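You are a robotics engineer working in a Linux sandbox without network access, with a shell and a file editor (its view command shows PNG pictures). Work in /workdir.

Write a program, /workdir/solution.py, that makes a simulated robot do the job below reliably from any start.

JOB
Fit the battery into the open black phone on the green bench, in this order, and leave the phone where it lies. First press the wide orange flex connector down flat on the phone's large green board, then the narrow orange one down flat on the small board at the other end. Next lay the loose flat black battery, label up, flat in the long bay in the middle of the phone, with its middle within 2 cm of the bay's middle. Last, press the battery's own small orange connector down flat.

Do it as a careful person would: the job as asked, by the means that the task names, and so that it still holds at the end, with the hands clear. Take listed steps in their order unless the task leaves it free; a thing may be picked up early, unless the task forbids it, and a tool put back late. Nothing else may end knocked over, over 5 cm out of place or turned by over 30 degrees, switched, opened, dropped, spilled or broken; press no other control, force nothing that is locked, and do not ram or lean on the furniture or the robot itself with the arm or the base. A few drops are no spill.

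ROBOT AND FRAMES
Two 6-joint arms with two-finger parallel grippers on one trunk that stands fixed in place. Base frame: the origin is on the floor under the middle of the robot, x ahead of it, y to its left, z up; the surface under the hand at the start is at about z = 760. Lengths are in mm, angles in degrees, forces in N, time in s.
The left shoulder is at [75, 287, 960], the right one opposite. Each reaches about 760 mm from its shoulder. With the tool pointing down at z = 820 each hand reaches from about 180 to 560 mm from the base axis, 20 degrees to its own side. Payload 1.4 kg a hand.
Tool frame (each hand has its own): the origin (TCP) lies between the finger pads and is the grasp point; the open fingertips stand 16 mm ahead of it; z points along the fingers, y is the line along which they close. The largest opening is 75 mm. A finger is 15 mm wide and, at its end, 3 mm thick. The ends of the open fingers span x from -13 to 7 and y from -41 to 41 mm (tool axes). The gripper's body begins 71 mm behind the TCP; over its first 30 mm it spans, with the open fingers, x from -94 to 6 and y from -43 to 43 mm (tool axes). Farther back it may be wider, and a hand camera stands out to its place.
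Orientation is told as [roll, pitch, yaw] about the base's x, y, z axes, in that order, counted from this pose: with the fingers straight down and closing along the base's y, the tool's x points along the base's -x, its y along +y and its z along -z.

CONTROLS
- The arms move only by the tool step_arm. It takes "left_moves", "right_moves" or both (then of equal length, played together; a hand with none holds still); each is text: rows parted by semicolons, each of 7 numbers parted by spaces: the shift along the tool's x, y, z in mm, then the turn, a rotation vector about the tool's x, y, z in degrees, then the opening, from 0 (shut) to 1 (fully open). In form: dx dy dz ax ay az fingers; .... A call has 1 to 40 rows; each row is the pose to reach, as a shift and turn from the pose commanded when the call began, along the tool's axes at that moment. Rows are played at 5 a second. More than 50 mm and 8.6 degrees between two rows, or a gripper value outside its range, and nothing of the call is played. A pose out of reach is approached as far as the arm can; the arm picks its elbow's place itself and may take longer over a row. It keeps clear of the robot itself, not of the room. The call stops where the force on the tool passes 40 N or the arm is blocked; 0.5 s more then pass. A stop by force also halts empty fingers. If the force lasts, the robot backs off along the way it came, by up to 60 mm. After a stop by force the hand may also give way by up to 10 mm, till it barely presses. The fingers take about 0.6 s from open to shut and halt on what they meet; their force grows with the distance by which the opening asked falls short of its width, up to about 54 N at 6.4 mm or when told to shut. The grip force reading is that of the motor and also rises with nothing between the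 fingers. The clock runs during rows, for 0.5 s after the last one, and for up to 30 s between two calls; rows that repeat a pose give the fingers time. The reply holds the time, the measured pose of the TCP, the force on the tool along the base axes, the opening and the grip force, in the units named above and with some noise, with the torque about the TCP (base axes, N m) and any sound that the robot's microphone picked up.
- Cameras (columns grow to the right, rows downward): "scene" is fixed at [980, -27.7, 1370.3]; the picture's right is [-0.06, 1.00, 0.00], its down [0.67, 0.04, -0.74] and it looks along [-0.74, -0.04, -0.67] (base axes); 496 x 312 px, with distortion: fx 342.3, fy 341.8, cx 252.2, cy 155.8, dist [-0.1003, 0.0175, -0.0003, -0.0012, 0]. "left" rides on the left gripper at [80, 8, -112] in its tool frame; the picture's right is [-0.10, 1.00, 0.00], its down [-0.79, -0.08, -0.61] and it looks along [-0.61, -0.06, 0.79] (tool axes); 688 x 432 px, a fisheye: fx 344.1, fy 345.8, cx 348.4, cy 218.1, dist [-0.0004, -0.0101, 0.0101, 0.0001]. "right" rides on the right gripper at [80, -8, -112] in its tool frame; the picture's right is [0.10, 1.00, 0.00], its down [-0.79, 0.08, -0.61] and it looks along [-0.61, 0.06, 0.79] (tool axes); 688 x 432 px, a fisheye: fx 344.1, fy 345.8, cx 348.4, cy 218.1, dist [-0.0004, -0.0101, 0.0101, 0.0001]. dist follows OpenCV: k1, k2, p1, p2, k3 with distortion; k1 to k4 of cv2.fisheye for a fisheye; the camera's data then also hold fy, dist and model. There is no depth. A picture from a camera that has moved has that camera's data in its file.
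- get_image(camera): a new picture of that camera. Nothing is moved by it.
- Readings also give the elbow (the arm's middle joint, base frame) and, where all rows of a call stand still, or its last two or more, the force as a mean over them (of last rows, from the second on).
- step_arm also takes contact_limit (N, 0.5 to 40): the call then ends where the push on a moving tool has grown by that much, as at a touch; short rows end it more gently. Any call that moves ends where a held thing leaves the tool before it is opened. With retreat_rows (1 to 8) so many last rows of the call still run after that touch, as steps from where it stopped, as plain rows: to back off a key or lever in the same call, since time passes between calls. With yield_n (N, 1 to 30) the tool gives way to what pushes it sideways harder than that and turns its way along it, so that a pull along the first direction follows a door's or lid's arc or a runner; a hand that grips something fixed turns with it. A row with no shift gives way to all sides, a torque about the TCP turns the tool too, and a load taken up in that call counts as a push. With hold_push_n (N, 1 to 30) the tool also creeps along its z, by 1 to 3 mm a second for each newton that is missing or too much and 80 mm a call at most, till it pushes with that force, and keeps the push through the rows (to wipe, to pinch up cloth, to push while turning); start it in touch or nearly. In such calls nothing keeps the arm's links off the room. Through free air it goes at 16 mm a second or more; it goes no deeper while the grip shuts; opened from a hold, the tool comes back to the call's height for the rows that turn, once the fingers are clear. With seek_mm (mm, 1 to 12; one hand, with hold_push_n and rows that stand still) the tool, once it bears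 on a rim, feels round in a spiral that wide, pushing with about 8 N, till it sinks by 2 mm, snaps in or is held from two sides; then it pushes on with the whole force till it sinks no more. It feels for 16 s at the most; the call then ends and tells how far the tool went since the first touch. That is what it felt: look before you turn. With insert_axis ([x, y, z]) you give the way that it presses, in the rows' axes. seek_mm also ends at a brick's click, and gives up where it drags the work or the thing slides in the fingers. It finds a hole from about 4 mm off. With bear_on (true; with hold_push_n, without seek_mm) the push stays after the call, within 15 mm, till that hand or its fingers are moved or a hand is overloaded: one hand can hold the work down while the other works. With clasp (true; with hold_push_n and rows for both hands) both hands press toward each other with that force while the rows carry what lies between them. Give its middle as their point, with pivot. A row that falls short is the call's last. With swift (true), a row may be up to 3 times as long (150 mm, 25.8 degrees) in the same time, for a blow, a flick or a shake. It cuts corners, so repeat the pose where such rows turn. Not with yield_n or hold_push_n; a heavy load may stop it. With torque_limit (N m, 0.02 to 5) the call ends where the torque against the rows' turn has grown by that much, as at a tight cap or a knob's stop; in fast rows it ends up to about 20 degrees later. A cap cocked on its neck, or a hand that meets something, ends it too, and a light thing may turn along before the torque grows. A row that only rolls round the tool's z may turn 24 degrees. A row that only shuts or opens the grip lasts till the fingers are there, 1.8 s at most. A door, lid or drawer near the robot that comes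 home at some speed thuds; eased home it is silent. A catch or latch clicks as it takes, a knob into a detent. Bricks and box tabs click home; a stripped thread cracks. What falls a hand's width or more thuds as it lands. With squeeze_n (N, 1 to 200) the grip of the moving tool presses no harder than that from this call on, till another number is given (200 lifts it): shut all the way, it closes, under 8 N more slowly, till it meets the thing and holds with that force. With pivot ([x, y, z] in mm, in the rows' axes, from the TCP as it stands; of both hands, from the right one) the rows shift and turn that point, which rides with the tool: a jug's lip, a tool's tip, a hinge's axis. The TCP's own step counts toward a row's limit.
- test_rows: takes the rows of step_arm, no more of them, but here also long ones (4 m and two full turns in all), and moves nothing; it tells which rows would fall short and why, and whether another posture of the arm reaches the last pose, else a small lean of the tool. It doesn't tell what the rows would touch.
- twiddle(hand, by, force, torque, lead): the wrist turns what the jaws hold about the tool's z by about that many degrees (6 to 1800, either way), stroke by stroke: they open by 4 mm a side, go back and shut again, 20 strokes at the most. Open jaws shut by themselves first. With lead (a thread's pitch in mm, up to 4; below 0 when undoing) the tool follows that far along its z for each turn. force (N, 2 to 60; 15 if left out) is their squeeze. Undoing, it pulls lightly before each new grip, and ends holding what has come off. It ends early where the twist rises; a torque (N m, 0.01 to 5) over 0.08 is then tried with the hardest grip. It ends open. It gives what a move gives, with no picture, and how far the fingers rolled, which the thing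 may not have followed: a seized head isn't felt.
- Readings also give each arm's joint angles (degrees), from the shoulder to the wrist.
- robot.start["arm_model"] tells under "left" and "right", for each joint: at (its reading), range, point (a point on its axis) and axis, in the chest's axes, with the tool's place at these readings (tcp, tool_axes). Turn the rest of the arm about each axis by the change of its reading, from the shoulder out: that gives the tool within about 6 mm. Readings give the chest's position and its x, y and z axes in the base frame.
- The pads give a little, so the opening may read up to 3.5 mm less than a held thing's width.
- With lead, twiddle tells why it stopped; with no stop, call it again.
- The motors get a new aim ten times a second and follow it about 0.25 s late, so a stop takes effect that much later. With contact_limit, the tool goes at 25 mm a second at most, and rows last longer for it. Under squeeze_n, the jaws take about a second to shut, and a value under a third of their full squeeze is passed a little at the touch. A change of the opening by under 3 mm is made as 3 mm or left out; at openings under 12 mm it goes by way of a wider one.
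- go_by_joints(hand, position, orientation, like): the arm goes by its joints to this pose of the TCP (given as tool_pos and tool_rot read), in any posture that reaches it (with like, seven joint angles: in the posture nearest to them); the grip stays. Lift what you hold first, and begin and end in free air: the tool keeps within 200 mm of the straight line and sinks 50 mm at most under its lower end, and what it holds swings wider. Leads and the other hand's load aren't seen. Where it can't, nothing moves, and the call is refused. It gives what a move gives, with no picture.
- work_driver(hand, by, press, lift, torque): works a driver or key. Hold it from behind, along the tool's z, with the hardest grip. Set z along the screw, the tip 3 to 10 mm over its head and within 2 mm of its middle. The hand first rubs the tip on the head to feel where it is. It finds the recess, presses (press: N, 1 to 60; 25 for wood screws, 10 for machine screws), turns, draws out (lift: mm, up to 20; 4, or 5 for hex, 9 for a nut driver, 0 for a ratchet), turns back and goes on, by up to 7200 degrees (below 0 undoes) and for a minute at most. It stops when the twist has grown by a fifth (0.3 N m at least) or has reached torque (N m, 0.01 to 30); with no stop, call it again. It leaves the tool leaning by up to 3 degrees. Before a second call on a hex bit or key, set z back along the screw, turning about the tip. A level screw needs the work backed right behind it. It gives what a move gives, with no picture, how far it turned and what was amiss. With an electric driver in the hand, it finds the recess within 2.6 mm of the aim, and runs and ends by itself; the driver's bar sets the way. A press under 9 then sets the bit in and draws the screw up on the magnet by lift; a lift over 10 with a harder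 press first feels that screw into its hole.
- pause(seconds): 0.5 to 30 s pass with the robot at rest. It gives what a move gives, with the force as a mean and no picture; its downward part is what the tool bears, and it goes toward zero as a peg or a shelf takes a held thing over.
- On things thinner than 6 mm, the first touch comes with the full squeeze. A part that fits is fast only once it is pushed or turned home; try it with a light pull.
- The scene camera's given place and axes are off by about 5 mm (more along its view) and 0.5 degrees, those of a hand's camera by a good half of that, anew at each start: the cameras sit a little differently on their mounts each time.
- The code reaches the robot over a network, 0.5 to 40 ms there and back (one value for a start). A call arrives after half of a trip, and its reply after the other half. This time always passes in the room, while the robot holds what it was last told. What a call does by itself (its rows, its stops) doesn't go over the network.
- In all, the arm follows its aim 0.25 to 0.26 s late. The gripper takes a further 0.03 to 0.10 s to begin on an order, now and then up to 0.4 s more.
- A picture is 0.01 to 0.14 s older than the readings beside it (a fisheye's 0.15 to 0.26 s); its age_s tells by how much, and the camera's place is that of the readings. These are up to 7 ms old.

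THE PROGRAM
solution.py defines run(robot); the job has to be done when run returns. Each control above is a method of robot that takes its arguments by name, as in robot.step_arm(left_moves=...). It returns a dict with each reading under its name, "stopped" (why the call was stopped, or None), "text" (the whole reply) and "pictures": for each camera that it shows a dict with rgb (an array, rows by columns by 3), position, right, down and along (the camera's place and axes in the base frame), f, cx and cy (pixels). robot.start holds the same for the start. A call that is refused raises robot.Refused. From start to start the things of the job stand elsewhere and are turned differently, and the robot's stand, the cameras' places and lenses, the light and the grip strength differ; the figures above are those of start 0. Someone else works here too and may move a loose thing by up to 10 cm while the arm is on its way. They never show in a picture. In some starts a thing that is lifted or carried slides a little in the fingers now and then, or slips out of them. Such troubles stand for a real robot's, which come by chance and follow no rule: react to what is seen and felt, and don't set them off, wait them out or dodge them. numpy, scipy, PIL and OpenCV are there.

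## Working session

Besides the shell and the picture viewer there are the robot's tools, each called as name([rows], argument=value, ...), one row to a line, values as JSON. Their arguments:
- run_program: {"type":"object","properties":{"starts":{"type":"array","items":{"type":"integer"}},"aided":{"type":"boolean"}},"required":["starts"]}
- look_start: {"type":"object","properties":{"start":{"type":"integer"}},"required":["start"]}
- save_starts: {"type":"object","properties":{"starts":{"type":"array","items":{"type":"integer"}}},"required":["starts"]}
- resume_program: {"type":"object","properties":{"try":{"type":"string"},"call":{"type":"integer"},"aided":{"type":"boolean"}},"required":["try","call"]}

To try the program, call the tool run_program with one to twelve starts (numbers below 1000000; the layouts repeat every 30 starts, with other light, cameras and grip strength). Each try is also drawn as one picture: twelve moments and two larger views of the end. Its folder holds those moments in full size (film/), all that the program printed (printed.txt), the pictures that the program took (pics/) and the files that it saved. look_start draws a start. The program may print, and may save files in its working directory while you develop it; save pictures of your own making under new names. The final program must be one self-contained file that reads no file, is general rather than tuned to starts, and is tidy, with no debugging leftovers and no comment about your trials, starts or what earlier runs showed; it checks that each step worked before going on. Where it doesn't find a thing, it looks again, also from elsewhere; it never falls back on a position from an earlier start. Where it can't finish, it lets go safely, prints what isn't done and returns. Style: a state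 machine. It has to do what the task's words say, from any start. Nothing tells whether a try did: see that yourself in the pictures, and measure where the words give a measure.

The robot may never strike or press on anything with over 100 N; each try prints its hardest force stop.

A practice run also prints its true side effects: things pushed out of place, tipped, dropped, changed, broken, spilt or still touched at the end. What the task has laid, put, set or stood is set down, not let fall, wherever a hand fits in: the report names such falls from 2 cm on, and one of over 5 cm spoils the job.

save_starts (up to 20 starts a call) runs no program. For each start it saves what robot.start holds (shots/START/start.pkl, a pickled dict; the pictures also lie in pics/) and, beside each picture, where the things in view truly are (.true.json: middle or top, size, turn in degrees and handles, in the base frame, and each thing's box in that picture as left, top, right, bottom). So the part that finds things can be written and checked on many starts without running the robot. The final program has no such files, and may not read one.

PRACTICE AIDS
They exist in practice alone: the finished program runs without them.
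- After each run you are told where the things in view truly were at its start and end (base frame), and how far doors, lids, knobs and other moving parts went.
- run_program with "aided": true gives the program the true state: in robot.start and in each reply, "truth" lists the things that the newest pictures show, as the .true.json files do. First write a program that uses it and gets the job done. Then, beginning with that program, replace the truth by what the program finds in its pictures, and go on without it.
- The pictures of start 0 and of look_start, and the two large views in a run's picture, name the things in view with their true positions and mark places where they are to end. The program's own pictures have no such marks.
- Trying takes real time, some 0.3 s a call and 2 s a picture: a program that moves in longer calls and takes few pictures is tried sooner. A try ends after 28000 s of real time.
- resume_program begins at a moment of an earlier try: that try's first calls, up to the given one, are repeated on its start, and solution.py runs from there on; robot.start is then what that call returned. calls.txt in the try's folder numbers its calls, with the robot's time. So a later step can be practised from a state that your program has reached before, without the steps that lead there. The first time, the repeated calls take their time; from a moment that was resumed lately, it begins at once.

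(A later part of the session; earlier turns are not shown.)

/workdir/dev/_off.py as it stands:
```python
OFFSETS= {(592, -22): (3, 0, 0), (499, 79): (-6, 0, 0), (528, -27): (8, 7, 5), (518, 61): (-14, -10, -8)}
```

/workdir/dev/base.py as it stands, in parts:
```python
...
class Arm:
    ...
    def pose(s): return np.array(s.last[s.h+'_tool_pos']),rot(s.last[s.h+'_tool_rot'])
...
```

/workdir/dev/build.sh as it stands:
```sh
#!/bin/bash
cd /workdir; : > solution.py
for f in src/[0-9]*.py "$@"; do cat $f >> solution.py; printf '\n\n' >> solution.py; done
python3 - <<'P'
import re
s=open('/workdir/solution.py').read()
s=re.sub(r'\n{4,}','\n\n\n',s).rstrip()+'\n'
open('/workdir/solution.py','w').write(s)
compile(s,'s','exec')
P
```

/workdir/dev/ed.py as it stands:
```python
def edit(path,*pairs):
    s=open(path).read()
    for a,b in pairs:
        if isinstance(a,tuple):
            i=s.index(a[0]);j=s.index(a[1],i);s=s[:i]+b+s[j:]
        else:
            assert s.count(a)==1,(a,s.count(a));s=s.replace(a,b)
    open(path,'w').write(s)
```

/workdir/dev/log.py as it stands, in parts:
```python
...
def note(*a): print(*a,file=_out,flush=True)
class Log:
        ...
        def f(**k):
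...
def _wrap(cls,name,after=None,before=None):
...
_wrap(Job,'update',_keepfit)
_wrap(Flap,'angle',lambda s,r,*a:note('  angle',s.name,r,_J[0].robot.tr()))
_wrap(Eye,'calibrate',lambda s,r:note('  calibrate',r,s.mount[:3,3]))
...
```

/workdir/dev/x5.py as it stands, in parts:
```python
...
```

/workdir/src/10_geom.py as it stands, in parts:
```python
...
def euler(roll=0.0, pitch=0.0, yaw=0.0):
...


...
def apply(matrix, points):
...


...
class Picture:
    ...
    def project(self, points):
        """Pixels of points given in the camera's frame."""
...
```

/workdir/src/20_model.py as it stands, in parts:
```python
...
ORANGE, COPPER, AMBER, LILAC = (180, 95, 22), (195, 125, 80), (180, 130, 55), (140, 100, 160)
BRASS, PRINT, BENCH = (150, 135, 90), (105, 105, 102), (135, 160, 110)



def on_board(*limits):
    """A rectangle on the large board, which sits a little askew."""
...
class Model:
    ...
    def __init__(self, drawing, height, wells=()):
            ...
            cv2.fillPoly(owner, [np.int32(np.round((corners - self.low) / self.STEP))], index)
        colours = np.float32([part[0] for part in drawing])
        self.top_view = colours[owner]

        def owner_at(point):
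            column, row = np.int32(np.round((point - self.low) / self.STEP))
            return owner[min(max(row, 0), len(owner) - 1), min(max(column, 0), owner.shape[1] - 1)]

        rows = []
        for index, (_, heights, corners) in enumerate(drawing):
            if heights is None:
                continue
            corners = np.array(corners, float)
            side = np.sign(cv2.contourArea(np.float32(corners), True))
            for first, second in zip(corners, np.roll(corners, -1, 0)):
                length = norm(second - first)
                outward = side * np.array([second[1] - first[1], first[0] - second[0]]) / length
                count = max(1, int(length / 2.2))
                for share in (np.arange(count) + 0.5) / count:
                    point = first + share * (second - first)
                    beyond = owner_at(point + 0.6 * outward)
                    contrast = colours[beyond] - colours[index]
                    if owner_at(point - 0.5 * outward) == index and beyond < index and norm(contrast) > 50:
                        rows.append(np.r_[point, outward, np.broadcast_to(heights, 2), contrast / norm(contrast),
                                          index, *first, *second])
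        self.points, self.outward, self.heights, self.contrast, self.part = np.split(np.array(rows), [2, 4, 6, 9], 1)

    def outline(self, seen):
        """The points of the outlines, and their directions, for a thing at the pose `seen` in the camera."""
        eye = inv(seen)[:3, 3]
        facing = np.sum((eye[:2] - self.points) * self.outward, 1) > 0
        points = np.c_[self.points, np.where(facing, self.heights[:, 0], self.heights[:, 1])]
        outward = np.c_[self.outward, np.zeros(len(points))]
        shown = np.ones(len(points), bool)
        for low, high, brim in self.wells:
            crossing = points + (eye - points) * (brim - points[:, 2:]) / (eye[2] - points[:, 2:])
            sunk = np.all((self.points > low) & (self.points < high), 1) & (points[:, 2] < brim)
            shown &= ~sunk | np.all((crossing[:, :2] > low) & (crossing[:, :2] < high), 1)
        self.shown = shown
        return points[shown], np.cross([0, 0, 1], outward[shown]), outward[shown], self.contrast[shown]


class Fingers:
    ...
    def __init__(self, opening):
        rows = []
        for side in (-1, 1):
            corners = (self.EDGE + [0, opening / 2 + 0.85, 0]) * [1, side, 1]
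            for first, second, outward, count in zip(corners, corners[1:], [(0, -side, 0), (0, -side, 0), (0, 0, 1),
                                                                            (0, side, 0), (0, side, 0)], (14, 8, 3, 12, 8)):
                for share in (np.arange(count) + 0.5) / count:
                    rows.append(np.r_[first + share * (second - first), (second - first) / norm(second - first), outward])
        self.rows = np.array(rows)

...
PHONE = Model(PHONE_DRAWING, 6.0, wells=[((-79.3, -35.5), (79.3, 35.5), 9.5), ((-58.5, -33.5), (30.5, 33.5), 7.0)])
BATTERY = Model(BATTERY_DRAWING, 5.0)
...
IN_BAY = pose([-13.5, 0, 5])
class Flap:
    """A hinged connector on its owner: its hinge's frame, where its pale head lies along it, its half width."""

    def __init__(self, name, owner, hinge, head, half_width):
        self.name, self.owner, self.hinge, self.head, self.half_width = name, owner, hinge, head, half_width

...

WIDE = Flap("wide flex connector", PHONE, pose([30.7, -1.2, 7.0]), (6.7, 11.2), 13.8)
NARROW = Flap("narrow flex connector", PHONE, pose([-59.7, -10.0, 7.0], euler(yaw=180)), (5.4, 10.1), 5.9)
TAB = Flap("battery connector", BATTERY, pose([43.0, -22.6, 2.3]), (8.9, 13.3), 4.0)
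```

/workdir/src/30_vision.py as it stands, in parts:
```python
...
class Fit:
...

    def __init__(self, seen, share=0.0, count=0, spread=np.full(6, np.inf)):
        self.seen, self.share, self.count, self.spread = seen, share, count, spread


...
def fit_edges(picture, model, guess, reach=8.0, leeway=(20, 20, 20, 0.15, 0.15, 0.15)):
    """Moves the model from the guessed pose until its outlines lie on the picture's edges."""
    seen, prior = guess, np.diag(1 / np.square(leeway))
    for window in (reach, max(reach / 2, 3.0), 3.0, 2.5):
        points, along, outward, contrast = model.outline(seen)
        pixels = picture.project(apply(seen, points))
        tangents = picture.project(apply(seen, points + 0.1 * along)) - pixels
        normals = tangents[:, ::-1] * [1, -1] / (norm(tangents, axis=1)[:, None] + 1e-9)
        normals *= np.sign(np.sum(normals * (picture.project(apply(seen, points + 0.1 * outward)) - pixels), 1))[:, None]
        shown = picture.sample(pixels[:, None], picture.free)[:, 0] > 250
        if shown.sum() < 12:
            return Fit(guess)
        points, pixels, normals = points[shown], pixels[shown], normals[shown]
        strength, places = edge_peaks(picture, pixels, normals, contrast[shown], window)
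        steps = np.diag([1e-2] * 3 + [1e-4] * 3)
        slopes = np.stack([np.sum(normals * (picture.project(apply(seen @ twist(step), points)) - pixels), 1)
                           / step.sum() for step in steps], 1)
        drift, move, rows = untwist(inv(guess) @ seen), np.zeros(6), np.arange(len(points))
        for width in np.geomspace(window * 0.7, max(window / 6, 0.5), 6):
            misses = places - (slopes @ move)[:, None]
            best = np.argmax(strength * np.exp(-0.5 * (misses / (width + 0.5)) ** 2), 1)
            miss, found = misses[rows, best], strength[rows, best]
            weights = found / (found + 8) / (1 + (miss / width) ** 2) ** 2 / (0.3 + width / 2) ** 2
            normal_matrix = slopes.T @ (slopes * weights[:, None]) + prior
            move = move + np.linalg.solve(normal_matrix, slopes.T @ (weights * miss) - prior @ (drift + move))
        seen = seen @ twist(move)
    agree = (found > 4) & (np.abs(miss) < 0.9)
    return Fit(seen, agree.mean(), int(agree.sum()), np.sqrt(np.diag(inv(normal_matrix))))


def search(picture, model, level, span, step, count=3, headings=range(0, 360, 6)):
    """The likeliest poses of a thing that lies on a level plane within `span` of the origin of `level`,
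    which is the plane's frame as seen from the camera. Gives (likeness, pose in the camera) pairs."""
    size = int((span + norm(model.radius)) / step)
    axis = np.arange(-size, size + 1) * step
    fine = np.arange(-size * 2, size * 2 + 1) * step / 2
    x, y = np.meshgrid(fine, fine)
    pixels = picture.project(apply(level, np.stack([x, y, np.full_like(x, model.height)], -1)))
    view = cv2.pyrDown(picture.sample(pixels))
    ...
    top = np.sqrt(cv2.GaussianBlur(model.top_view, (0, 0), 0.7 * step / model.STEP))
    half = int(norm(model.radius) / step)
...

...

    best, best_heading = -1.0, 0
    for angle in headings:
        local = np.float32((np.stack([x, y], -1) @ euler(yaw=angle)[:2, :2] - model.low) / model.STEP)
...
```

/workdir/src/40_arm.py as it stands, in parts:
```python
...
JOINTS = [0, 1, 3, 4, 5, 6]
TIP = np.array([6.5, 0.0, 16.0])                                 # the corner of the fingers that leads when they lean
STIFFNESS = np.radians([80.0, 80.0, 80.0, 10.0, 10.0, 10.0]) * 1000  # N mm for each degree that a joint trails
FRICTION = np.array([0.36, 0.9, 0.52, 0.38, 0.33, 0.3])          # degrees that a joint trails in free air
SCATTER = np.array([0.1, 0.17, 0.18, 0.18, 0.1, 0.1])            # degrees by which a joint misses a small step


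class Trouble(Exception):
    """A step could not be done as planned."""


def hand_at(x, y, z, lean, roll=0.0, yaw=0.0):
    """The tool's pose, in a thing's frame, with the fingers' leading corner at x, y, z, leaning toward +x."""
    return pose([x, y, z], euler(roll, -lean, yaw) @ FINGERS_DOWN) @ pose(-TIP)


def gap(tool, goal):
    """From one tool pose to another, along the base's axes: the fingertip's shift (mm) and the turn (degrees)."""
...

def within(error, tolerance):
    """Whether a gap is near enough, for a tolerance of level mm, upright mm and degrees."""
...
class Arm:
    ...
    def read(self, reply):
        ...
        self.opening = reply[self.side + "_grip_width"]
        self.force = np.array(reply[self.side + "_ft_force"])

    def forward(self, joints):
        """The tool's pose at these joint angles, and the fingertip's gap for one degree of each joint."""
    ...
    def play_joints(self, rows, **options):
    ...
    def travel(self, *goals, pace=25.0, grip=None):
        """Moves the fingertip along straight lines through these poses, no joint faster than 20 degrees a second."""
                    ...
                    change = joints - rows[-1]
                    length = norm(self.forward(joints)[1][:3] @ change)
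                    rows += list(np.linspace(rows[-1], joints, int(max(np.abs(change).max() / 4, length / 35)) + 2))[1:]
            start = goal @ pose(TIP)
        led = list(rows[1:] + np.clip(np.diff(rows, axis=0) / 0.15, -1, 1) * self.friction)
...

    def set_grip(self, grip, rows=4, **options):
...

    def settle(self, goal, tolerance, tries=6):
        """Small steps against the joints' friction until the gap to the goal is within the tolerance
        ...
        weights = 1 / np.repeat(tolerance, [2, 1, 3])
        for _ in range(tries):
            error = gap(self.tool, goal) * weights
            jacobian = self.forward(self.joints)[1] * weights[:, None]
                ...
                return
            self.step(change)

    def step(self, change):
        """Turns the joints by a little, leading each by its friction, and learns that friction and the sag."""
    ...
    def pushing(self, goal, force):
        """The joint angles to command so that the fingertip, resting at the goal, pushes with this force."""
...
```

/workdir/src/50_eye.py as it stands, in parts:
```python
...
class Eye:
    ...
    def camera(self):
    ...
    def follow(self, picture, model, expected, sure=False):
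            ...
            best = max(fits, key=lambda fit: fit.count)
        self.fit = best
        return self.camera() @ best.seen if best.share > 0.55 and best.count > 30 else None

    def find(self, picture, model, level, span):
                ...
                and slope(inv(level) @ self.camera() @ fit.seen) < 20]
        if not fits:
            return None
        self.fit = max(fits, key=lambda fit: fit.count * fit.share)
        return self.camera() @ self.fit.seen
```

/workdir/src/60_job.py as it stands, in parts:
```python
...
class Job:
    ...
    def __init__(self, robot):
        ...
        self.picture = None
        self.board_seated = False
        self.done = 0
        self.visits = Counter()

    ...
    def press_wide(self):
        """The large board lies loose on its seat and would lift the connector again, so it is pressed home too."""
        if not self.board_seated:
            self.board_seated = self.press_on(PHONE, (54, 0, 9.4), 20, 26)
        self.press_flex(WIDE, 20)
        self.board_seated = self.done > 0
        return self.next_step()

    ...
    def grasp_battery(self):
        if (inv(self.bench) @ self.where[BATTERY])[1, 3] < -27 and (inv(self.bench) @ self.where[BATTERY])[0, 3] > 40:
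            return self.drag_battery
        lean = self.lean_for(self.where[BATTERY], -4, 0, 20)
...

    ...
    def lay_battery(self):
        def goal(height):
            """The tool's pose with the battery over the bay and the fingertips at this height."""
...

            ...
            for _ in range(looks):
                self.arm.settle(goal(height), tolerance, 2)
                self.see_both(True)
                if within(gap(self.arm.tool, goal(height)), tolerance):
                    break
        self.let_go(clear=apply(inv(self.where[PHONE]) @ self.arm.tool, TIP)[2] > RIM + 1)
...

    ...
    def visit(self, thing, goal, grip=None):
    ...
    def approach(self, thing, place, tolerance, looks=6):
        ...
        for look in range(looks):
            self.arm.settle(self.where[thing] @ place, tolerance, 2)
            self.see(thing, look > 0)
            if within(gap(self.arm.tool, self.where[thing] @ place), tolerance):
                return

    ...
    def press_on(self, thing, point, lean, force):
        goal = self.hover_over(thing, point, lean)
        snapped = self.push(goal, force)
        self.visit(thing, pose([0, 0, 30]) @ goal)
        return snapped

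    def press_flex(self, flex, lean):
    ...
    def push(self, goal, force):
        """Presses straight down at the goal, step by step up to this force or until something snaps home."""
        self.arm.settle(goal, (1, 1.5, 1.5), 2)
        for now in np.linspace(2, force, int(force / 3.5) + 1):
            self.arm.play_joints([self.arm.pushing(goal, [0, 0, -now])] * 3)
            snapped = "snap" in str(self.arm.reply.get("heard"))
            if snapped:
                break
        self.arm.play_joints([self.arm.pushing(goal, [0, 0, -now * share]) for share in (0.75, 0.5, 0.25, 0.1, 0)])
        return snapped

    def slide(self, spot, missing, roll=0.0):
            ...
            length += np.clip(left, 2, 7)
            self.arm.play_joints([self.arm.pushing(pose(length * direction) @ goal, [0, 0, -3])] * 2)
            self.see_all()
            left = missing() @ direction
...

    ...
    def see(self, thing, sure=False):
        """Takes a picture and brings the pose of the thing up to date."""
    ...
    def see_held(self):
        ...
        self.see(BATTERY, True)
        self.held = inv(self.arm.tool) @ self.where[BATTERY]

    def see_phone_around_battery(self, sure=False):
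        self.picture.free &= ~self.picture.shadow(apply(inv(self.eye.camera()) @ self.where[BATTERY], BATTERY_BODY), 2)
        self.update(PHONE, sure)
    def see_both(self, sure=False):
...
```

```bash
cd /workdir; sed -n '/== find_battery/,/== lay_battery/p' runs/022_start47/trace.txt | cut -c1-150; echo; grep "==" runs/022_start44/trace.txt | cut -c1-140;  sed -n '/== find_battery/,/== lay_battery/p' runs/022_start58/trace.txt | cut -c1-150
```

```text
63 == find_battery 1.3 | 1.4 | 55.0 | 472,-132,766 y-136 t0 | 617,-78,762 y-135 t0 open 0.0
  66 find B None
  66 find B 617.0 -67.9 768.6 2.9 -2.4 44.0 sh 0.92 n 135
66 == grasp_battery 1.3 | 1.4 | 55.0 | 472,-132,766 y-136 t0 | 617,-78,762 y-135 t0 open 74.5
66 == drag_battery 1.3 | 1.4 | 55.0 | 472,-132,766 y-136 t0 | 617,-78,762 y-135 t0 open 74.5
  68 B tip [ 2.2 12.2 38.6] lean [-13.9 -24.3  -0.3] sh 0.94 n 235 
  70 B tip [ 1.4 10.3 16.4] lean [-14.7 -24.6  -0.1] sh 0.92 n 212 
  73 B tip [ 0.1 10.8 14.5] lean [-14.6 -24.4  -0.4] sh 0.93 n 213 
  78 B tip [-1.8 11.5  6.1] lean [-15.2 -24.7  -0.1] sh 0.93 n 205 
  80 B tip [-1.8 11.5  6.1] lean [-16.  -24.6  -0.2] sh 0.92 n 203 
  82 B tip [-1.9 11.6  6.1] lean [-17.3 -24.7  -0.2] sh 0.90 n 198 
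  84 find B None
84 == recover 1.3 | 1.4 | 55.0 | 472,-132,766 y-136 t0 | 610,-69,762 y-135 t0 open 0.0
85 == find_battery 1.3 | 1.4 | 55.0 | 472,-132,766 y-136 t0 | 610,-69,762 y-135 t0 open 0.0
  88 find B None
  88 find B 610.9 -61.2 769.0 2.4 -2.7 44.0 sh 0.91 n 134
88 == grasp_battery 1.3 | 1.4 | 55.0 | 472,-132,766 y-136 t0 | 610,-69,762 y-135 t0 open 75.0
88 == drag_battery 1.3 | 1.4 | 55.0 | 472,-132,766 y-136 t0 | 610,-69,762 y-135 t0 open 75.0
  90 B tip [ 1.3 10.1 34.5] lean [-14.8 -24.2  -0.2] sh 0.91 n 229 
  94 B tip [ 0.1 10.7 13.9] lean [-15.  -24.8  -0.1] sh 0.92 n 208 
  99 B tip [-2.6 12.4  6.1] lean [-15.  -24.8  -0.3] sh 0.91 n 203 
  101 B tip [-2.5 12.4  6. ] lean [-16.3 -24.9  -0.2] sh 0.92 n 203 
  103 B tip [-2.5 12.5  6. ] lean [-16.9 -24.9  -0.1] sh 0.92 n 205 
  105 B tip [-2.4 12.6  6. ] lean [-17.1 -24.9  -0.2] sh 0.88 n 194 
  107 B tip [-2.5 12.7  6. ] lean [-17.2 -24.9  -0.2] sh 0.92 n 204 
  109 B tip [-2.5 12.8  6. ] lean [-17.2 -25.   -0.2] sh 0.91 n 203 
  111 B tip [-2.7 13.   6.2] lean [-17.2 -24.9  -0.1] sh 0.92 n 205 
  114 B tip [-3.6 14.  29.7] lean [-15.7 -24.5   0.1] sh 0.93 n 224 
114 == grasp_battery 1.3 | 1.4 | 54.9 | 472,-132,766 y-136 t0 | 594,-47,762 y-135 t0 open 0.0
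  116 B tip [-6.  -1.5 48.6] lean [ -0.4 -26.7  -0.1] sh 0.94 n 236 
  120 B tip [-0.2 -0.  12.3] lean [ -0.1 -26.4  -0. ] sh 0.92 n 232 
  123 B tip [-0.8  1.1 16.8] lean [  0.2 -26.2   0.2] sh 0.92 n 231 
  126 B tip [-3.4 -0.8  9.7] lean [ -0.4 -25.7  -0.1] sh 0.91 n 228 
  129 B tip [-2.4 -0.4  1.3] lean [ -0.3 -26.5   0.1] sh 0.90 n 227 
  131 B tip [-1.7  0.   1.3] lean [ -0.3 -26.8   0.1] sh 0.94 n 210 
132 == lay_battery 1.3 | 1.4 | 54.9 | 472,-132,766 y-136 t0 | 591,-49,776 y-135 t1 open 62.1

0 == make_room 24.1 | 22.0 | - | 473,-61,766 y-136 t0 | 581,113,762 y-135 t0 open 75.0
3 == find_phone 24.1 | 22.0 | - | 473,-61,766 y-136 t0 | 581,113,762 y-135 t0 open 75.0
7 == calibrate 24.1 | 22.0 | - | 473,-61,766 y-136 t0 | 581,113,762 y-135 t0 open 75.0
11 == press_wide 24.1 | 22.0 | - | 473,-61,766 y-136 t0 | 581,113,762 y-135 t0 open 75.0
41 == press_narrow 1.3 | 21.9 | - | 473,-61,766 y-136 t0 | 581,113,762 y-135 t0 open 0.0
55 == find_battery 1.4 | 1.3 | - | 473,-61,766 y-136 t0 | 581,113,762 y-135 t0 open 0.0
58 == grasp_battery 1.4 | 1.3 | 55.0 | 473,-61,766 y-136 t0 | 581,113,762 y-135 t0 open 75.0
74 == lay_battery 1.4 | 1.3 | 55.0 | 473,-61,766 y-136 t0 | 576,110,775 y-135 t1 open 62.0
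97 == check_battery 1.4 | 1.5 | 54.9 | 469,-65,766 y-136 t0 | 458,-75,769 y-136 t0 open 75.0
99 == fold_tab 1.4 | 1.5 | 54.9 | 469,-65,766 y-136 t0 | 458,-75,769 y-136 t0 open 75.0
112 == press_tab 1.4 | 1.5 | 7.4 | 469,-65,766 y-136 t0 | 459,-75,769 y-136 t0 open 0.0
139 == withdraw 1.4 | 1.5 | -0.0 | 469,-65,766 y-136 t0 | 458,-75,769 y-137 t0 open 0.0
60 == find_battery 1.4 | 1.3 | 55.0 | 403,-131,766 y-136 t0 | 547,-52,762 y-135 t0 open 0.0
  63 find B 550.9 -50.9 756.4 -1.3 1.2 48.1 sh 0.80 n 202
63 == grasp_battery 1.4 | 1.3 | 55.0 | 403,-131,766 y-136 t0 | 547,-52,762 y-135 t0 open 74.8
63 == drag_battery 1.4 | 1.3 | 55.0 | 403,-131,766 y-136 t0 | 547,-52,762 y-135 t0 open 74.8
  65 B tip [ 2.1 11.  29.8] lean [-14.9 -17.7  -0.1] sh 0.80 n 191 
  69 B tip [-1.4 10.8 11.4] lean [-15.1 -16.7  -0. ] sh 0.78 n 171 
  72 B tip [ 1.7  9.9 16.6] lean [-15.3 -17.6   0.2] sh 0.79 n 181 
  75 B tip [-0.2 10.6 16.6] lean [-15.1 -17.2   0.2] sh 0.78 n 177 
  80 B tip [1.3 9.2 6. ] lean [-15.3 -17.3  -0.2] sh 0.77 n 167 
  82 B tip [1.3 9.2 6. ] lean [-16.3 -17.5  -0.3] sh 0.76 n 164 
  84 B tip [1.2 9.6 6.2] lean [-17.  -17.6  -0.2] sh 0.82 n 178 
  86 B tip [1.  9.8 6.3] lean [-17.1 -17.4  -0.3] sh 0.89 n 193 
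  88 B tip [ 0.8 10.   6.4] lean [-16.8 -17.5  -0.4] sh 0.90 n 197 
  90 B tip [ 0.8 10.2  6.5] lean [-16.8 -17.4  -0.5] sh 0.89 n 196 
  92 B tip [ 1.  10.3  6.4] lean [-17.  -17.5  -0.5] sh 0.91 n 202 
  94 B tip [ 0.9 10.5  6.4] lean [-16.9 -17.6  -0.6] sh 0.90 n 198 
  96 B tip [ 0.9 10.6  6.5] lean [-16.8 -17.6  -0.7] sh 0.91 n 201 
  99 B tip [ 1.3 12.4 33.3] lean [-15.6 -17.   -0.5] sh 0.92 n 221 
99 == grasp_battery 1.4 | 1.3 | 54.9 | 403,-131,766 y-136 t0 | 518,-24,762 y-135 t0 open 0.0
  101 B tip [-2.7 -2.3 45.9] lean [ -0.4 -19.2  -0.4] sh 0.95 n 238 
  104 B tip [-4.3 -0.   7.5] lean [  0.  -20.    0.1] sh 0.93 n 234 
  107 B tip [-6.7  0.6  9.7] lean [  0.1 -19.7  -0.1] sh 0.94 n 236 
  110 B tip [-5.   0.7 12.5] lean [  0.3 -20.   -0. ] sh 0.94 n 235 
  113 B tip [-3.8 -0.4  1.3] lean [ -0.2 -20.9   0. ] sh 0.93 n 234 
  115 B tip [-3.8 -0.   1.3] lean [ -0.1 -20.9  -0. ] sh 0.94 n 208 
116 == lay_battery 1.4 | 1.3 | 54.9 | 403,-131,766 y-136 t0 | 517,-24,785 y-135 t0 open 62.0
```

```bash
cd /workdir; sed -n '/== grasp_battery/,/== withdraw/p' runs/022_start44/trace.txt | cut -c1-150; cat dev/y8.py | head -30; ls runs/022_start44 runs/022_start44/pics | head -30
```

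```text
58 == grasp_battery 1.4 | 1.3 | 55.0 | 473,-61,766 y-136 t0 | 581,113,762 y-135 t0 open 75.0
  60 B tip [-1.1 -1.7 44.9] lean [ -1.2 -45.8   0.1] sh 0.91 n 228 
  64 B tip [-3.9  0.4 12.2] lean [ -0.8 -46.3   0.2] sh 0.88 n 220 
  66 B tip [-5.5  1.4  1.7] lean [ -0.9 -46.9   0.2] sh 0.85 n 211 
  67 B tip [-5.8  1.3  1.9] lean [ -0.8 -46.9   0.3] sh 0.84 n 211 
  68 B tip [-5.7  1.3  1.9] lean [ -0.8 -46.9   0.3] sh 0.82 n 206 
  69 B tip [-5.8  1.3  1.9] lean [ -0.8 -46.9   0.3] sh 0.83 n 208 
  70 B tip [-5.8  1.3  1.9] lean [ -0.7 -46.9   0.2] sh 0.84 n 211 
  71 B tip [-5.8  1.3  1.9] lean [ -0.7 -46.9   0.2] sh 0.84 n 210 
  73 B tip [-4.5 -0.   2.5] lean [ -0.9 -47.5   0.5] sh 0.84 n 183 
74 == lay_battery 1.4 | 1.3 | 55.0 | 473,-61,766 y-136 t0 | 576,110,775 y-135 t1 open 62.0
  75 B tip [-4.5 -0.   2.5] lean [ -0.9 -47.5   0.5] sh 0.73 n 159 
  77 B tip [-3.2  0.   2.3] lean [ -1.2 -46.9   0.6] sh 0.89 n 127 
  77 P tip [-18.3   0.5  21. ] lean [ -1.3 -46.1  -0.8] sh 0.94 n 209 bay: -1.6 0.4 13.6 -0.0 0.9 -1.4
  80 B tip [-2.2  0.1  2.3] lean [ -1.1 -47.3   0.4] sh 0.90 n 128 
  80 P tip [-18.7   0.8  13.9] lean [ -1.3 -46.2   0.8] sh 0.84 n 159 bay: -3.1 0.8 6.6 -0.2 1.1 0.2
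  83 B tip [-3.   0.   2.3] lean [ -1.3 -47.    0.6] sh 0.90 n 129 
  83 P tip [-15.1   0.   16.6] lean [ -1.4 -47.5   0.7] sh 0.89 n 166 bay: 1.5 -0.0 9.3 -0.1 -0.5 -0.1
  86 B tip [-2.3  0.1  2.2] lean [ -1.  -47.2   0.3] sh 0.91 n 130 
  86 P tip [-14.3  -1.9  11.5] lean [ -1.8 -47.    0.6] sh 0.87 n 155 bay: 1.5 -2.0 4.3 -0.6 0.2 -0.3
  89 B tip [-2.5  0.1  2.2] lean [ -0.8 -47.3   0.2] sh 0.89 n 127 
  89 P tip [-14.4   1.7  12. ] lean [ -0.8 -46.8   0.1] sh 0.73 n 149 bay: 1.5 1.6 4.7 -0.0 0.5 -0.1
  92 B tip [-2.5  0.1  2.2] lean [ -0.8 -47.3   0.2] sh 0.90 n 129 
  92 P tip [-16.1   0.6  11.4] lean [  0.1 -46.7  -0.3] sh 0.74 n 141 bay: -0.1 0.6 4.2 0.6 0.5 0.2
  95 B tip [-2.9  0.   2.3] lean [ -0.7 -47.2   0.2] sh 0.92 n 131 
  95 P tip [-16.1   0.1  11.4] lean [ -0.1 -46.8   0. ] sh 0.75 n 140 bay: 0.3 0.1 4.1 0.5 0.5 0.3
97 == check_battery 1.4 | 1.5 | 54.9 | 469,-65,766 y-136 t0 | 458,-75,769 y-136 t0 open 75.0
  99 B tip [23.1 -2.  62.1] lean [  0.2 -11.7   0.9] sh 0.90 n 132 
  99 P tip [ 9.7 -2.  67.1] lean [  0.6 -11.2   1.5] sh 0.97 n 303 bay: -0.5 0.2 0.2 0.4 0.6 0.6
99 == fold_tab 1.4 | 1.5 | 54.9 | 469,-65,766 y-136 t0 | 458,-75,769 y-136 t0 open 75.0
  101 B tip [ 43.4 -22.3  32.7] lean [  0.1 -19.9  -0.1] sh 0.87 n 118 
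  104 B tip [ 43.3 -22.4  18.1] lean [  0.3 -19.2   0.2] sh 0.87 n 124 
  107 B tip [ 42.9 -23.3  17.6] lean [ -0.  -18.9   0. ] sh 0.87 n 125 
  109 B tip [ 42.  -22.4  16.7] lean [  0.3 -18.8  -0.3] sh 0.88 n 127 
  112 B tip [ 51.4 -24.1  28. ] lean [ -0.  -20.2   0.7] sh 0.86 n 113 
112 == press_tab 1.4 | 1.5 | 7.4 | 469,-65,766 y-136 t0 | 459,-75,769 y-136 t0 open 0.0
  114 B tip [ 52.4 -24.2  34.4] lean [ -0.1 -20.2   0.2] sh 0.87 n 111 
  118 B tip [ 53.9 -22.1  16.5] lean [  0.3 -20.1   0.2] sh 0.86 n 113 
  120 B tip [ 53.9 -22.7  15. ] lean [  0.2 -20.   -0.2] sh 0.84 n 113 
  123 B tip [ 53.4 -22.8  14.6] lean [  0.1 -19.9  -0.1] sh 0.84 n 113 
  126 B tip [ 52.5 -21.3  15.3] lean [  0.6 -19.6  -0.2] sh 0.84 n 113 
  129 B tip [ 53.3 -23.2  13. ] lean [  0.1 -19.6  -0.4] sh 0.85 n 114 
  132 B tip [ 51.1 -22.2  12.7] lean [  0.3 -19.2   0.3] sh 0.85 n 115 
   [133] heard thud [6.3, 2.8, -0.5]
  139 B tip [ 51.9 -22.4  34.7] lean [  0.1 -20.1   0. ] sh 0.85 n 108 
  angle battery connector 1.0 1.4 | 1.5 | -0.0 | 469,-65,766 y-136 t0 | 458,-75,769 y-137 t0
139 == withdraw 1.4 | 1.5 | -0.0 | 469,-65,766 y-136 t0 | 458,-75,769 y-137 t0 open 0.0
exec(open('dev/lib.py').read())
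runs=[os.path.basename(r) for p in sys.argv[1:] for r in sorted(glob.glob('runs/%s*'%p))];rows={}
for r in runs:
    F=fits(r)
    for b,p in zip(F,F[1:]):
        if b['n']==p['n'] and b['thing']=='B' and p['thing']=='P' and b['on']:
            t=p['truth'];P,B=t['open black phone'],t['phone battery']
            if P['tilt']: continue
            d=euler(yaw=P['yaw']+180).T@(np.array(B['centre'])-P['centre'])+[0,0,5.6]
            fb=fit_edges(b['pic'],BATTERY_FACE,b['seen'],3);fp=fit_edges(p['pic'],PHONE,p['seen'],3)
            rel=inv(fp.seen)@fb.seen;old=inv(p['seen'])@b['seen']
            rows.setdefault((r,b['held']),[]).append(np.r_[apply(old,[0,0,2.5])-d,apply(rel,[0,0,2.5])-d,np.degrees(untwist(rel)[4])-B['tilt'],fb.share,fp.share,Rotation.from_matrix((inv(fp.seen)@inv(p['mount'])@pose(rotation=FINGERS_DOWN))[:3,:3]).as_euler('xyz',degrees=True)[1]])
for k,v in sorted(rows.items(),key=lambda k:k[0][1]): print(k,len(v),np.mean(v,0).round(1))
runs/022_start44:
calls.txt
film
film.png
fits.pkl
log.pkl
pics
printed.txt
solution.py
trace.txt

runs/022_start44/pics:
000_left.json
000_left.png
000_right.json
000_right.png
000_scene.json
000_scene.png
006_scene.json
006_scene.png
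008_right.json
008_right.png
011_right.json
011_right.png
013_right.json
013_right.png
015_right.json
015_right.png
020_right.json
020_right.png
```

```bash
cd /workdir; for d in runs/0[12]*; do [ -f $d/trace.txt ] && echo "$d $(grep -m1 '== make_room' $d/trace.txt | cut -d'|' -f4,5 | sed 's/open.*//') ->$(grep -m1 '== grasp_battery' $d/trace.txt | cut -d'|' -f4,5| sed 's/open.*//') $(grep -c Trouble $d/printed.txt)"; done | sed 's/runs.//; s/ t0//g'
```

```text
013_start7  437,-25,766 y-136 | 531,91,762 y-135  -> 0
014_start7  437,-25,766 y-136 | 531,91,762 y-135  -> 0
015_start7  437,-25,766 y-136 | 531,91,762 y-135  -> 438,-24,766 y-136 | 531,91,762 y-135  0
016_start14  473,-61,766 y-136 | 581,113,762 y-135  -> 2
016_start5  367,-96,766 y-136 | 462,33,762 y-135  -> 368,-94,766 y-136 | 462,33,762 y-135  0
017_start14  473,-61,766 y-136 | 581,113,762 y-135  -> 474,-61,766 y-136 | 581,113,762 y-135  0
017_start17  473,-131,766 y-136 | 617,-78,762 y-135  -> 472,-132,766 y-136 | 617,-78,762 y-135  0
018_start17  473,-131,766 y-136 | 617,-78,762 y-135  -> 0
019_start14  473,-61,766 y-136 | 581,113,762 y-135  -> 473,-61,766 y-136 | 581,113,762 y-135  7
019_start17  473,-131,766 y-136 | 617,-78,762 y-135  -> 472,-132,766 y-136 | 617,-78,762 y-135  1
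019_start21  437,-25,766 y-136 | 548,148,762 y-135  -> 438,-25,766 y-136 | 548,148,762 y-135  7
019_start3  402,-61,766 y-136 | 482,82,762 y-135  -> 402,-61,766 y-136 | 482,82,762 y-135  0
020_start14  473,-61,766 y-136 | 581,113,762 y-135  -> 473,-61,766 y-136 | 581,113,762 y-135  0
020_start20  473,-61,766 y-136 | 603,16,762 y-135  -> 473,-60,766 y-136 | 603,16,762 y-135  0
020_start21  437,-25,766 y-136 | 548,148,762 y-135  -> 438,-25,766 y-136 | 548,148,762 y-135  0
020_start28  402,-131,766 y-136 | 547,-52,762 y-135  -> 404,-130,766 y-136 | 547,-52,762 y-135  0
020_start29  437,-25,766 y-136 | 552,110,762 y-135  -> 438,-25,766 y-136 | 552,110,762 y-135  0
020_start9  473,-131,766 y-136 | 597,-41,762 y-135  -> 475,-131,766 y-136 | 597,-41,762 y-135  0
021_start10  437,-167,766 y-136 | 528,-27,762 y-135  -> 439,-166,766 y-136 | 528,-27,762 y-135  0
021_start11  437,-96,766 y-136 | 518,61,762 y-135  -> 438,-96,766 y-136 | 518,61,762 y-135  0
021_start2  473,-131,766 y-136 | 592,-22,762 y-135  -> 474,-131,766 y-136 | 592,-22,762 y-135  0
021_start4  402,-61,766 y-136 | 499,79,762 y-135  -> 403,-60,766 y-136 | 499,79,762 y-135  0
022_start35  367,-96,766 y-136 | 462,33,762 y-135  -> 368,-95,766 y-136 | 462,33,762 y-135  0
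022_start39  473,-131,766 y-136 | 597,-41,762 y-135  -> 474,-131,766 y-136 | 597,-41,762 y-135  0
022_start44  473,-61,766 y-136 | 581,113,762 y-135  -> 473,-61,766 y-136 | 581,113,762 y-135  0
022_start47  473,-131,766 y-136 | 617,-78,762 y-135  -> 472,-132,766 y-136 | 617,-78,762 y-135  1
022_start51  437,-25,766 y-136 | 548,148,762 y-135  -> 437,-26,766 y-136 | 548,148,762 y-135  0
022_start58  402,-131,766 y-136 | 547,-52,762 y-135  -> 403,-131,766 y-136 | 547,-52,762 y-135  0
```

```bash
cd /workdir; cat dev/mis.sh; grep -n "part\b\|shown" dev/*.py | cut -c1-80 | head; sed -n '/== lay_battery/,/== fold_tab/p' runs/019_start17/trace.txt | cut -c1-150 | head -40
```

```text
#!/bin/bash
# mis.sh "{start:(u,v,yaw),...}"
cd /workdir; python3 - "$1" > dev/_off.py <<'P'
import sys;sys.path.insert(0,'dev');import kin
print('OFFSETS=',{tuple(int(x) for x in kin.truth(s%30)['phone battery']['centre'][:2]):o for s,o in eval(sys.argv[1]).items()})
P
dev/build.sh dev/log.py dev/_off.py dev/x5.py
dev/ba.py:29:        for r,(pt,row) in enumerate(zip(M.points,M.part)):
dev/ba.py:38:            seen=d['seen'];pts,al,ou,co=M.outline(seen);sh=np.where
dev/ba.py:41:            if d.get('on'): vis&=M.part[sh,0]!=1
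dev/ba.py:48:            np.add.at(stat,np.int32(M.part[sh,0])[vis],np.c_[np.one
97 == lay_battery 1.4 | 1.4 | 54.9 | 472,-132,766 y-136 t0 | 586,-49,781 y-135 t1 open 62.0
  98 B tip [-5.4  0.2  1.4] lean [  0.1 -26.4  -0.1] sh 0.86 n 190 
   [99] STOPPED stopped in row 8 (right hand): the held thing left the tool; the commanded pose is now the measured one
99 == recover 1.4 | 1.4 | 54.6 | 472,-132,766 y-136 t0 | 561,-67,768 y-136 t8 open 17.2
101 == find_battery 1.4 | 1.4 | 54.6 | 472,-132,766 y-136 t0 | 561,-67,768 y-136 t8 open 0.0
  104 find B 558.9 -60.8 772.6 1.6 1.5 43.9 sh 0.77 n 196
104 == check_battery 1.4 | 1.4 | 54.6 | 472,-132,766 y-136 t0 | 561,-67,768 y-136 t8 open 74.8
  106 B tip [-107.9   14.3   41.5] lean [  0.2 -17.1  -0.7] sh 0.90 n 134 
  106 P tip [ 7.9 -2.  61.9] lean [ 0.3 -8.9  0.4] sh 0.92 n 516 bay: 123.5 -14.1 0.3 0.1 8.2 1.2
106 == grasp_battery 1.4 | 1.4 | 54.6 | 472,-132,766 y-136 t0 | 561,-67,768 y-136 t8 open 74.8
  108 B tip [-7.2 -3.2 49.6] lean [  0.1 -27.2  -0.1] sh 0.84 n 125 
  112 B tip [ 0.9 -1.3 17.8] lean [ -0.4 -28.8  -0.2] sh 0.82 n 208 
  115 B tip [-2.8  0.  12.8] lean [ -0.2 -27.5   0.7] sh 0.83 n 123 
  118 B tip [-2.8  0.2  4.4] lean [ -0.  -27.6  -0. ] sh 0.87 n 129 
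  121 B tip [-4.3  0.9  0.3] lean [  0.  -27.3   0.1] sh 0.87 n 129 
  123 B tip [-2.8  0.1  3.7] lean [ -0.1 -27.6   0.3] sh 0.83 n 124 
124 == lay_battery 1.4 | 1.4 | 54.6 | 472,-132,766 y-136 t0 | 559,-68,788 y-135 t9 open 62.0
  125 B tip [-2.8  0.1  3.7] lean [ -0.1 -27.6   0.3] sh 0.83 n 124 
  127 B tip [-2.8  0.1  3.8] lean [ -0.  -27.6   0.2] sh 0.84 n 125 
  127 P tip [-18.8   2.8  21. ] lean [  0.1 -27.7  -0.5] sh 0.74 n 215 bay: -1.4 2.7 12.3 0.2 -0.0 -0.7
  130 B tip [-2.9  0.1  3.8] lean [ -0.1 -27.6   0.3] sh 0.81 n 121 
  130 P tip [-18.2   0.3  17. ] lean [ -0.9 -27.7   0.7] sh 0.74 n 224 bay: -0.8 0.2 8.2 -0.8 -0.1 0.1
  133 B tip [-2.9  0.1  3.8] lean [ -0.  -27.6   0.3] sh 0.82 n 122 
  133 P tip [-19.4   1.4  17.3] lean [ -0.1 -27.7   0.4] sh 0.73 n 219 bay: -2.0 1.4 8.5 -0.1 -0.1 0.1
  135 B tip [-2.8  0.1  3.8] lean [ -0.  -27.6   0.3] sh 0.82 n 122 
  135 P tip [-18.1   0.1  17.8] lean [ -0.4 -28.    0.3] sh 0.76 n 228 bay: -0.8 0.0 9.0 -0.4 -0.3 -0.2
  138 B tip [-2.9  0.1  3.8] lean [  0.  -27.7   0.2] sh 0.82 n 122 
  138 P tip [-19.6   1.5  10.6] lean [ -0.1 -27.3   0.7] sh 0.69 n 253 bay: -2.3 1.4 1.8 -0.1 0.3 0.4
  141 B tip [-2.9  0.1  3.8] lean [  0.  -27.6   0.3] sh 0.83 n 123 
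  141 P tip [-18.6   0.5  12.7] lean [ -0.2 -27.7   0.3] sh 0.72 n 245 bay: -1.2 0.4 3.9 -0.2 -0.0 -0.1
  144 B tip [-2.9  0.1  3.8] lean [  0.  -27.7   0.3] sh 0.83 n 124 
  144 P tip [-18.1   0.7  12.7] lean [ -0.  -27.8  -0.1] sh 0.70 n 245 bay: -0.6 0.6 3.9 -0.1 -0.1 -0.3
146 == check_battery 1.4 | 1.4 | 54.4 | 472,-132,766 y-136 t0 | 459,-143,768 y-136 t1 open 70.0
  148 B tip [23.  -3.5 61.7] lean [ 0.5 -8.6  0.9] sh 0.82 n 122 
  148 P tip [ 5.3 -2.4 65.8] lean [ 0.3 -9.6  0.6] sh 0.76 n 264 bay: -2.2 1.0 -1.3 -0.2 -0.9 -0.3
148 == fold_tab 1.4 | 1.4 | 54.4 | 472,-132,766 y-136 t0 | 459,-143,768 y-136 t1 open 75.2
```

```bash
cd /workdir; cp -r src /tmp/src_022; cat dev/x5.py; python3 - <<'P'
import sys; sys.path.insert(0,'dev')
from ed import edit
edit('src/20_model.py',
 ("""rows.append(np.r_[point, outward, np.broadcast_to(heights, 2), contrast / norm(contrast),
                                          index, *first, *second])""","rows.append(np.r_[point, outward, np.broadcast_to(heights, 2), contrast / norm(contrast)])"),
 ("self.contrast, self.part = np.split(np.array(rows), [2, 4, 6, 9], 1)","self.contrast = np.split(np.array(rows), [2, 4, 6], 1)"),
 ("        self.shown = shown\n",""),
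 ("(135, 160, 110)\n\n\n\n","(135, 160, 110)\n\n\n"),
 ("def __init__(self, name, owner, hinge, head, half_width):\n        self.name, self.owner, self.hinge, self.head, self.half_width = name, owner, hinge, head, half_width","def __init__(self, owner, hinge, head, half_width):\n        self.owner, self.hinge, self.head, self.half_width = owner, hinge, head, half_width"),
 ('Flap("wide flex connector", ','Flap('),('Flap("narrow flex connector", ','Flap('),('Flap("battery connector", ','Flap('),
 (("        rows = []\n        for side in (-1, 1):\n            corners = (self.EDGE","        self.rows = np.array(rows)"),
 """        rows = []
        for side in (-1, 1):
            corners = (self.EDGE + [0, opening / 2 + 0.85, 0]) * [1, side, 1]
            outwards = [(0, -side, 0), (0, -side, 0), (0, 0, 1), (0, side, 0), (0, side, 0)]
            for first, second, outward, count in zip(corners, corners[1:], outwards, (14, 8, 3, 12, 8)):
                way = second - first
                rows += [np.r_[first + way * (index + 0.5) / count, way / norm(way), outward] for index in range(count)]
"""))
edit('src/30_vision.py',
 ("count=0, spread=np.full(6, np.inf)):\n        self.seen, self.share, self.count, self.spread = seen, share, count, spread","count=0):\n        self.seen, self.share, self.count = seen, share, count"),
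 (", np.sqrt(np.diag(inv(normal_matrix))))",")"),
 ("count=3, headings=range(0, 360, 6)):","count):"),("for angle in headings:","for angle in range(0, 360, 6):"),
 ("""        normals *= np.sign(np.sum(normals * (picture.project(apply(seen, points + 0.1 * outward)) - pixels), 1))[:, None]
""","""        outside = picture.project(apply(seen, points + 0.1 * outward)) - pixels
        normals *= np.sign(np.sum(normals * outside, 1))[:, None]
"""))
edit('src/40_arm.py',
 ("def hand_at(x, y, z, lean, roll=0.0, yaw=0.0):","def hand_at(x, y, z, lean, roll=0.0):"),("euler(roll, -lean, yaw)","euler(roll, -lean)"),
 ("        self.force = np.array(reply[self.side + \"_ft_force\"])\n",""),
 (("TIP = np","\n\nclass Trouble"),"""TIP = np.array([6.5, 0.0, 16.0])  # the corner of the fingers that leads when they lean
STIFFNESS = np.radians([80.0, 80.0, 80.0, 10.0, 10.0, 10.0]) * 1000  # N mm for each degree that a joint trails
FRICTION = np.array([0.36, 0.9, 0.52, 0.38, 0.33, 0.3])  # degrees that a joint trails in free air
SCATTER = np.array([0.1, 0.17, 0.18, 0.18, 0.1, 0.1])  # degrees by which a joint misses a small step
"""),
 ("""                    length = norm(self.forward(joints)[1][:3] @ change)
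                    rows += list(np.linspace(rows[-1], joints, int(max(np.abs(change).max() / 4, length / 35)) + 2))[1:]
""","""                    parts = max(np.abs(change).max() / 4, norm(self.forward(joints)[1][:3] @ change) / 35)
                    rows += list(np.linspace(rows[-1], joints, int(parts) + 2))[1:]
"""),
 ("def settle(self, goal, tolerance, tries=6):","def settle(self, goal, tolerance):"),
 ("""Each step moves only the joints that are worth their scatter.\"\"\"""","""Each step moves only the joints that are worth their scatter.
        Tells whether it took a step.\"\"\""""),
 ("        for _ in range(tries):\n","        for steps in range(2):\n"),
 ("                return\n            self.step(change)\n","                return steps > 0\n            self.step(change)\n        return True\n"))
edit('src/50_eye.py',("        self.fit = best\n",""),
 (("        if not fits:\n","        return self.camera() @ self.fit.seen"),""),
 ("return self.camera() @ self.fit.seen","return self.camera() @ max(fits, key=lambda fit: fit.count * fit.share).seen if fits else None"))
edit('src/60_job.py',
 ("        self.board_seated = False\n",""),
 ("""        if not self.board_seated:
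            self.board_seated = self.press_on(PHONE, (54, 0, 9.4), 20, 26)
        self.press_flex(WIDE, 20)
        self.board_seated = self.done > 0
""","""        self.press_on(PHONE, (54, 0, 9.4), 20, 26)
        self.press_flex(WIDE, 20)
"""),
 ("""        snapped = self.push(goal, force)
        self.visit(thing, pose([0, 0, 30]) @ goal)
        return snapped
""","""        self.push(goal, force)
        self.visit(thing, pose([0, 0, 30]) @ goal)
"""),
 ("""            snapped = "snap" in str(self.arm.reply.get("heard"))
            if snapped:
""","""            if "snap" in str(self.arm.reply.get("heard")):
"""),
 ("0.25, 0.1, 0)])\n        return snapped\n","0.25, 0.1, 0)])\n"),
 ("self.arm.settle(goal(height), tolerance, 2)\n                self.see_both(True)\n                if within(gap(self.arm.tool, goal(height)), tolerance):\n                    break",
  "if not self.arm.settle(goal(height), tolerance):\n                    break\n                self.see_both(True)\n                if within(gap(self.arm.tool, goal(height)), tolerance):\n                    break"),
 ("""            self.arm.settle(self.where[thing] @ place, tolerance, 2)
            self.see(thing, look > 0)
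            if within(gap(self.arm.tool, self.where[thing] @ place), tolerance):
""","""            stepped = self.arm.settle(self.where[thing] @ place, tolerance)
            self.see(thing, look > 0)
            if within(gap(self.arm.tool, self.where[thing] @ place), tolerance) or (look > 0 and not stepped):
"""),
 ("""        self.arm.settle(goal, (1, 1.5, 1.5), 2)
        for now""","""        self.arm.settle(goal, (1, 1.5, 1.5))
        for now"""),
 ("""        self.arm.settle(goal, (1, 1.5, 1.5), 2)
        self.arm.play""","""        self.arm.settle(goal, (1, 1.5, 1.5))
        self.arm.play"""),
 ("""            self.arm.play_joints([self.arm.pushing(pose(length * direction) @ goal, [0, 0, -3])] * 2)
""","""            held = inv(self.arm.tool) @ self.where[BATTERY]
            self.arm.play_joints([self.arm.pushing(pose(length * direction) @ goal, [0, 0, -3])] * 2)
            self.where[BATTERY][:3, 3] = apply(self.arm.tool, held[:3, 3])
"""),
 ("""        if (inv(self.bench) @ self.where[BATTERY])[1, 3] < -27 and (inv(self.bench) @ self.where[BATTERY])[0, 3] > 40:
""","""        x, y = (inv(self.bench) @ self.where[BATTERY])[:2, 3]
        if x > 40 and y < -27:
"""))
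edit('dev/log.py',
 ("_J=[]\n","""_J=[]
_last=[];_fe=fit_edges
def fit_edges(*a,**k):
    r=_fe(*a,**k);_last.append(r);del _last[:-30];return r
def _pick(s,r,*a):
    if r is not None: s.fit=min(_last,key=lambda f:norm((s.camera()@f.seen-r)))
_wrap(Eye,'follow',_pick);_wrap(Eye,'find',_pick)
"""),
 ("note('  angle',s.name,","note('  angle','wide' if s is WIDE else 'narrow' if s is NARROW else 'tab',"))
P
dev/build.sh; awk 'length>120{print FILENAME": "FNR}' src/*.py
```

```text
# skip the flexes' presses (but seat the board), lay the battery with an offset that depends on the layout
_OFF=eval(open('/workdir/dev/off.txt').read()) if False else OFFSETS
def _pw(self):
    self.press_on(PHONE,(54,0,9.4),20,26);self.press_flex(WIDE,20);self.done=2;return self.next_step()
_pw.__name__='press_wide';Job.press_wide=_pw
_lay=Job.lay_battery
def _lay2(self):
    global IN_BAY
    if self.visits[self.lay_battery]>1: return _lay(self)
    t=self.robot.truth['phone battery'] if not hasattr(self,'c0') else None
    keep=IN_BAY;u,v,a=_OFF[_KEY[0]];IN_BAY=keep@pose([u,v,0],euler(yaw=a));note('OFFSET',u,v,a)
    try: return _lay(self)
    finally: IN_BAY=keep
_lay2.__name__='lay_battery';Job.lay_battery=_lay2
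_KEY=[];_run=run
def run(robot):
    _KEY.append(tuple(int(x) for x in [t for t in robot.start['truth'] if t['name']=='phone battery'][0]['centre'][:2]));_run(robot)
```

```bash
cd /workdir; cat > dev/x6.py <<'P'
# disturbance harness: ('drop',u,v,yaw) | ('fake',state,'B'|'P',du,dv,dyaw)
_KEY=[];_run=run
def run(robot):
    _KEY.append(tuple(int(x) for x in [t for t in robot.start['truth'] if t['name']=='phone battery'][0]['centre'][:2]));_run(robot)
def _hook(name):
    f=getattr(Job,name)
    def g(self):
        for act in list(OFFSETS[_KEY[0]]):
            if act[0]=='drop' and name=='lay_battery':
                OFFSETS[_KEY[0]].remove(act);note('== HARNESS',act);self.see_held()
                self.arm.travel(self.where[PHONE]@pose([0,0,15])@IN_BAY@pose([act[1],act[2],0],euler(yaw=act[3]))@inv(self.held),pace=15)
                self.arm.set_grip(1.0);raise Trouble('harness drop')
            if act[0]=='fake' and name==act[1]:
                OFFSETS[_KEY[0]].remove(act);note('== HARNESS',act);t=BATTERY if act[2]=='B' else PHONE
                self.where[t]=self.where[t]@pose([act[3],act[4],0],euler(yaw=act[5]))
        return f(self)
    g.__name__=name;setattr(Job,name,g)
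for _n in 'press_wide press_narrow grasp_battery lay_battery check_battery fold_tab press_tab'.split(): _hook(_n)
P
sed 's/x5.py/x6.py/' dev/mis.sh > dev/dist.sh; chmod +x dev/dist.sh
dev/dist.sh "{0:[('drop',45,0,0),('fake','press_narrow','P',-60,60,15)],12:[('drop',70,15,5),('fake','grasp_battery','B',-50,70,-20)],13:[('drop',95,30,-10),('fake','press_wide','P',-30,20,-10)],15:[('drop',20,12,8),('fake','grasp_battery','B',10,12,10)]}"; cat dev/_off.py
```

```text
OFFSETS= {(594, -41): [('drop', 45, 0, 0), ('fake', 'press_narrow', 'P', -60, 60, 15)], (471, 79): [('drop', 70, 15, 5), ('fake', 'grasp_battery', 'B', -50, 70, -20)], (544, 43): [('drop', 95, 30, -10), ('fake', 'press_wide', 'P', -30, 20, -10)], (465, 38): [('drop', 20, 12, 8), ('fake', 'grasp_battery', 'B', 10, 12, 10)]}
```

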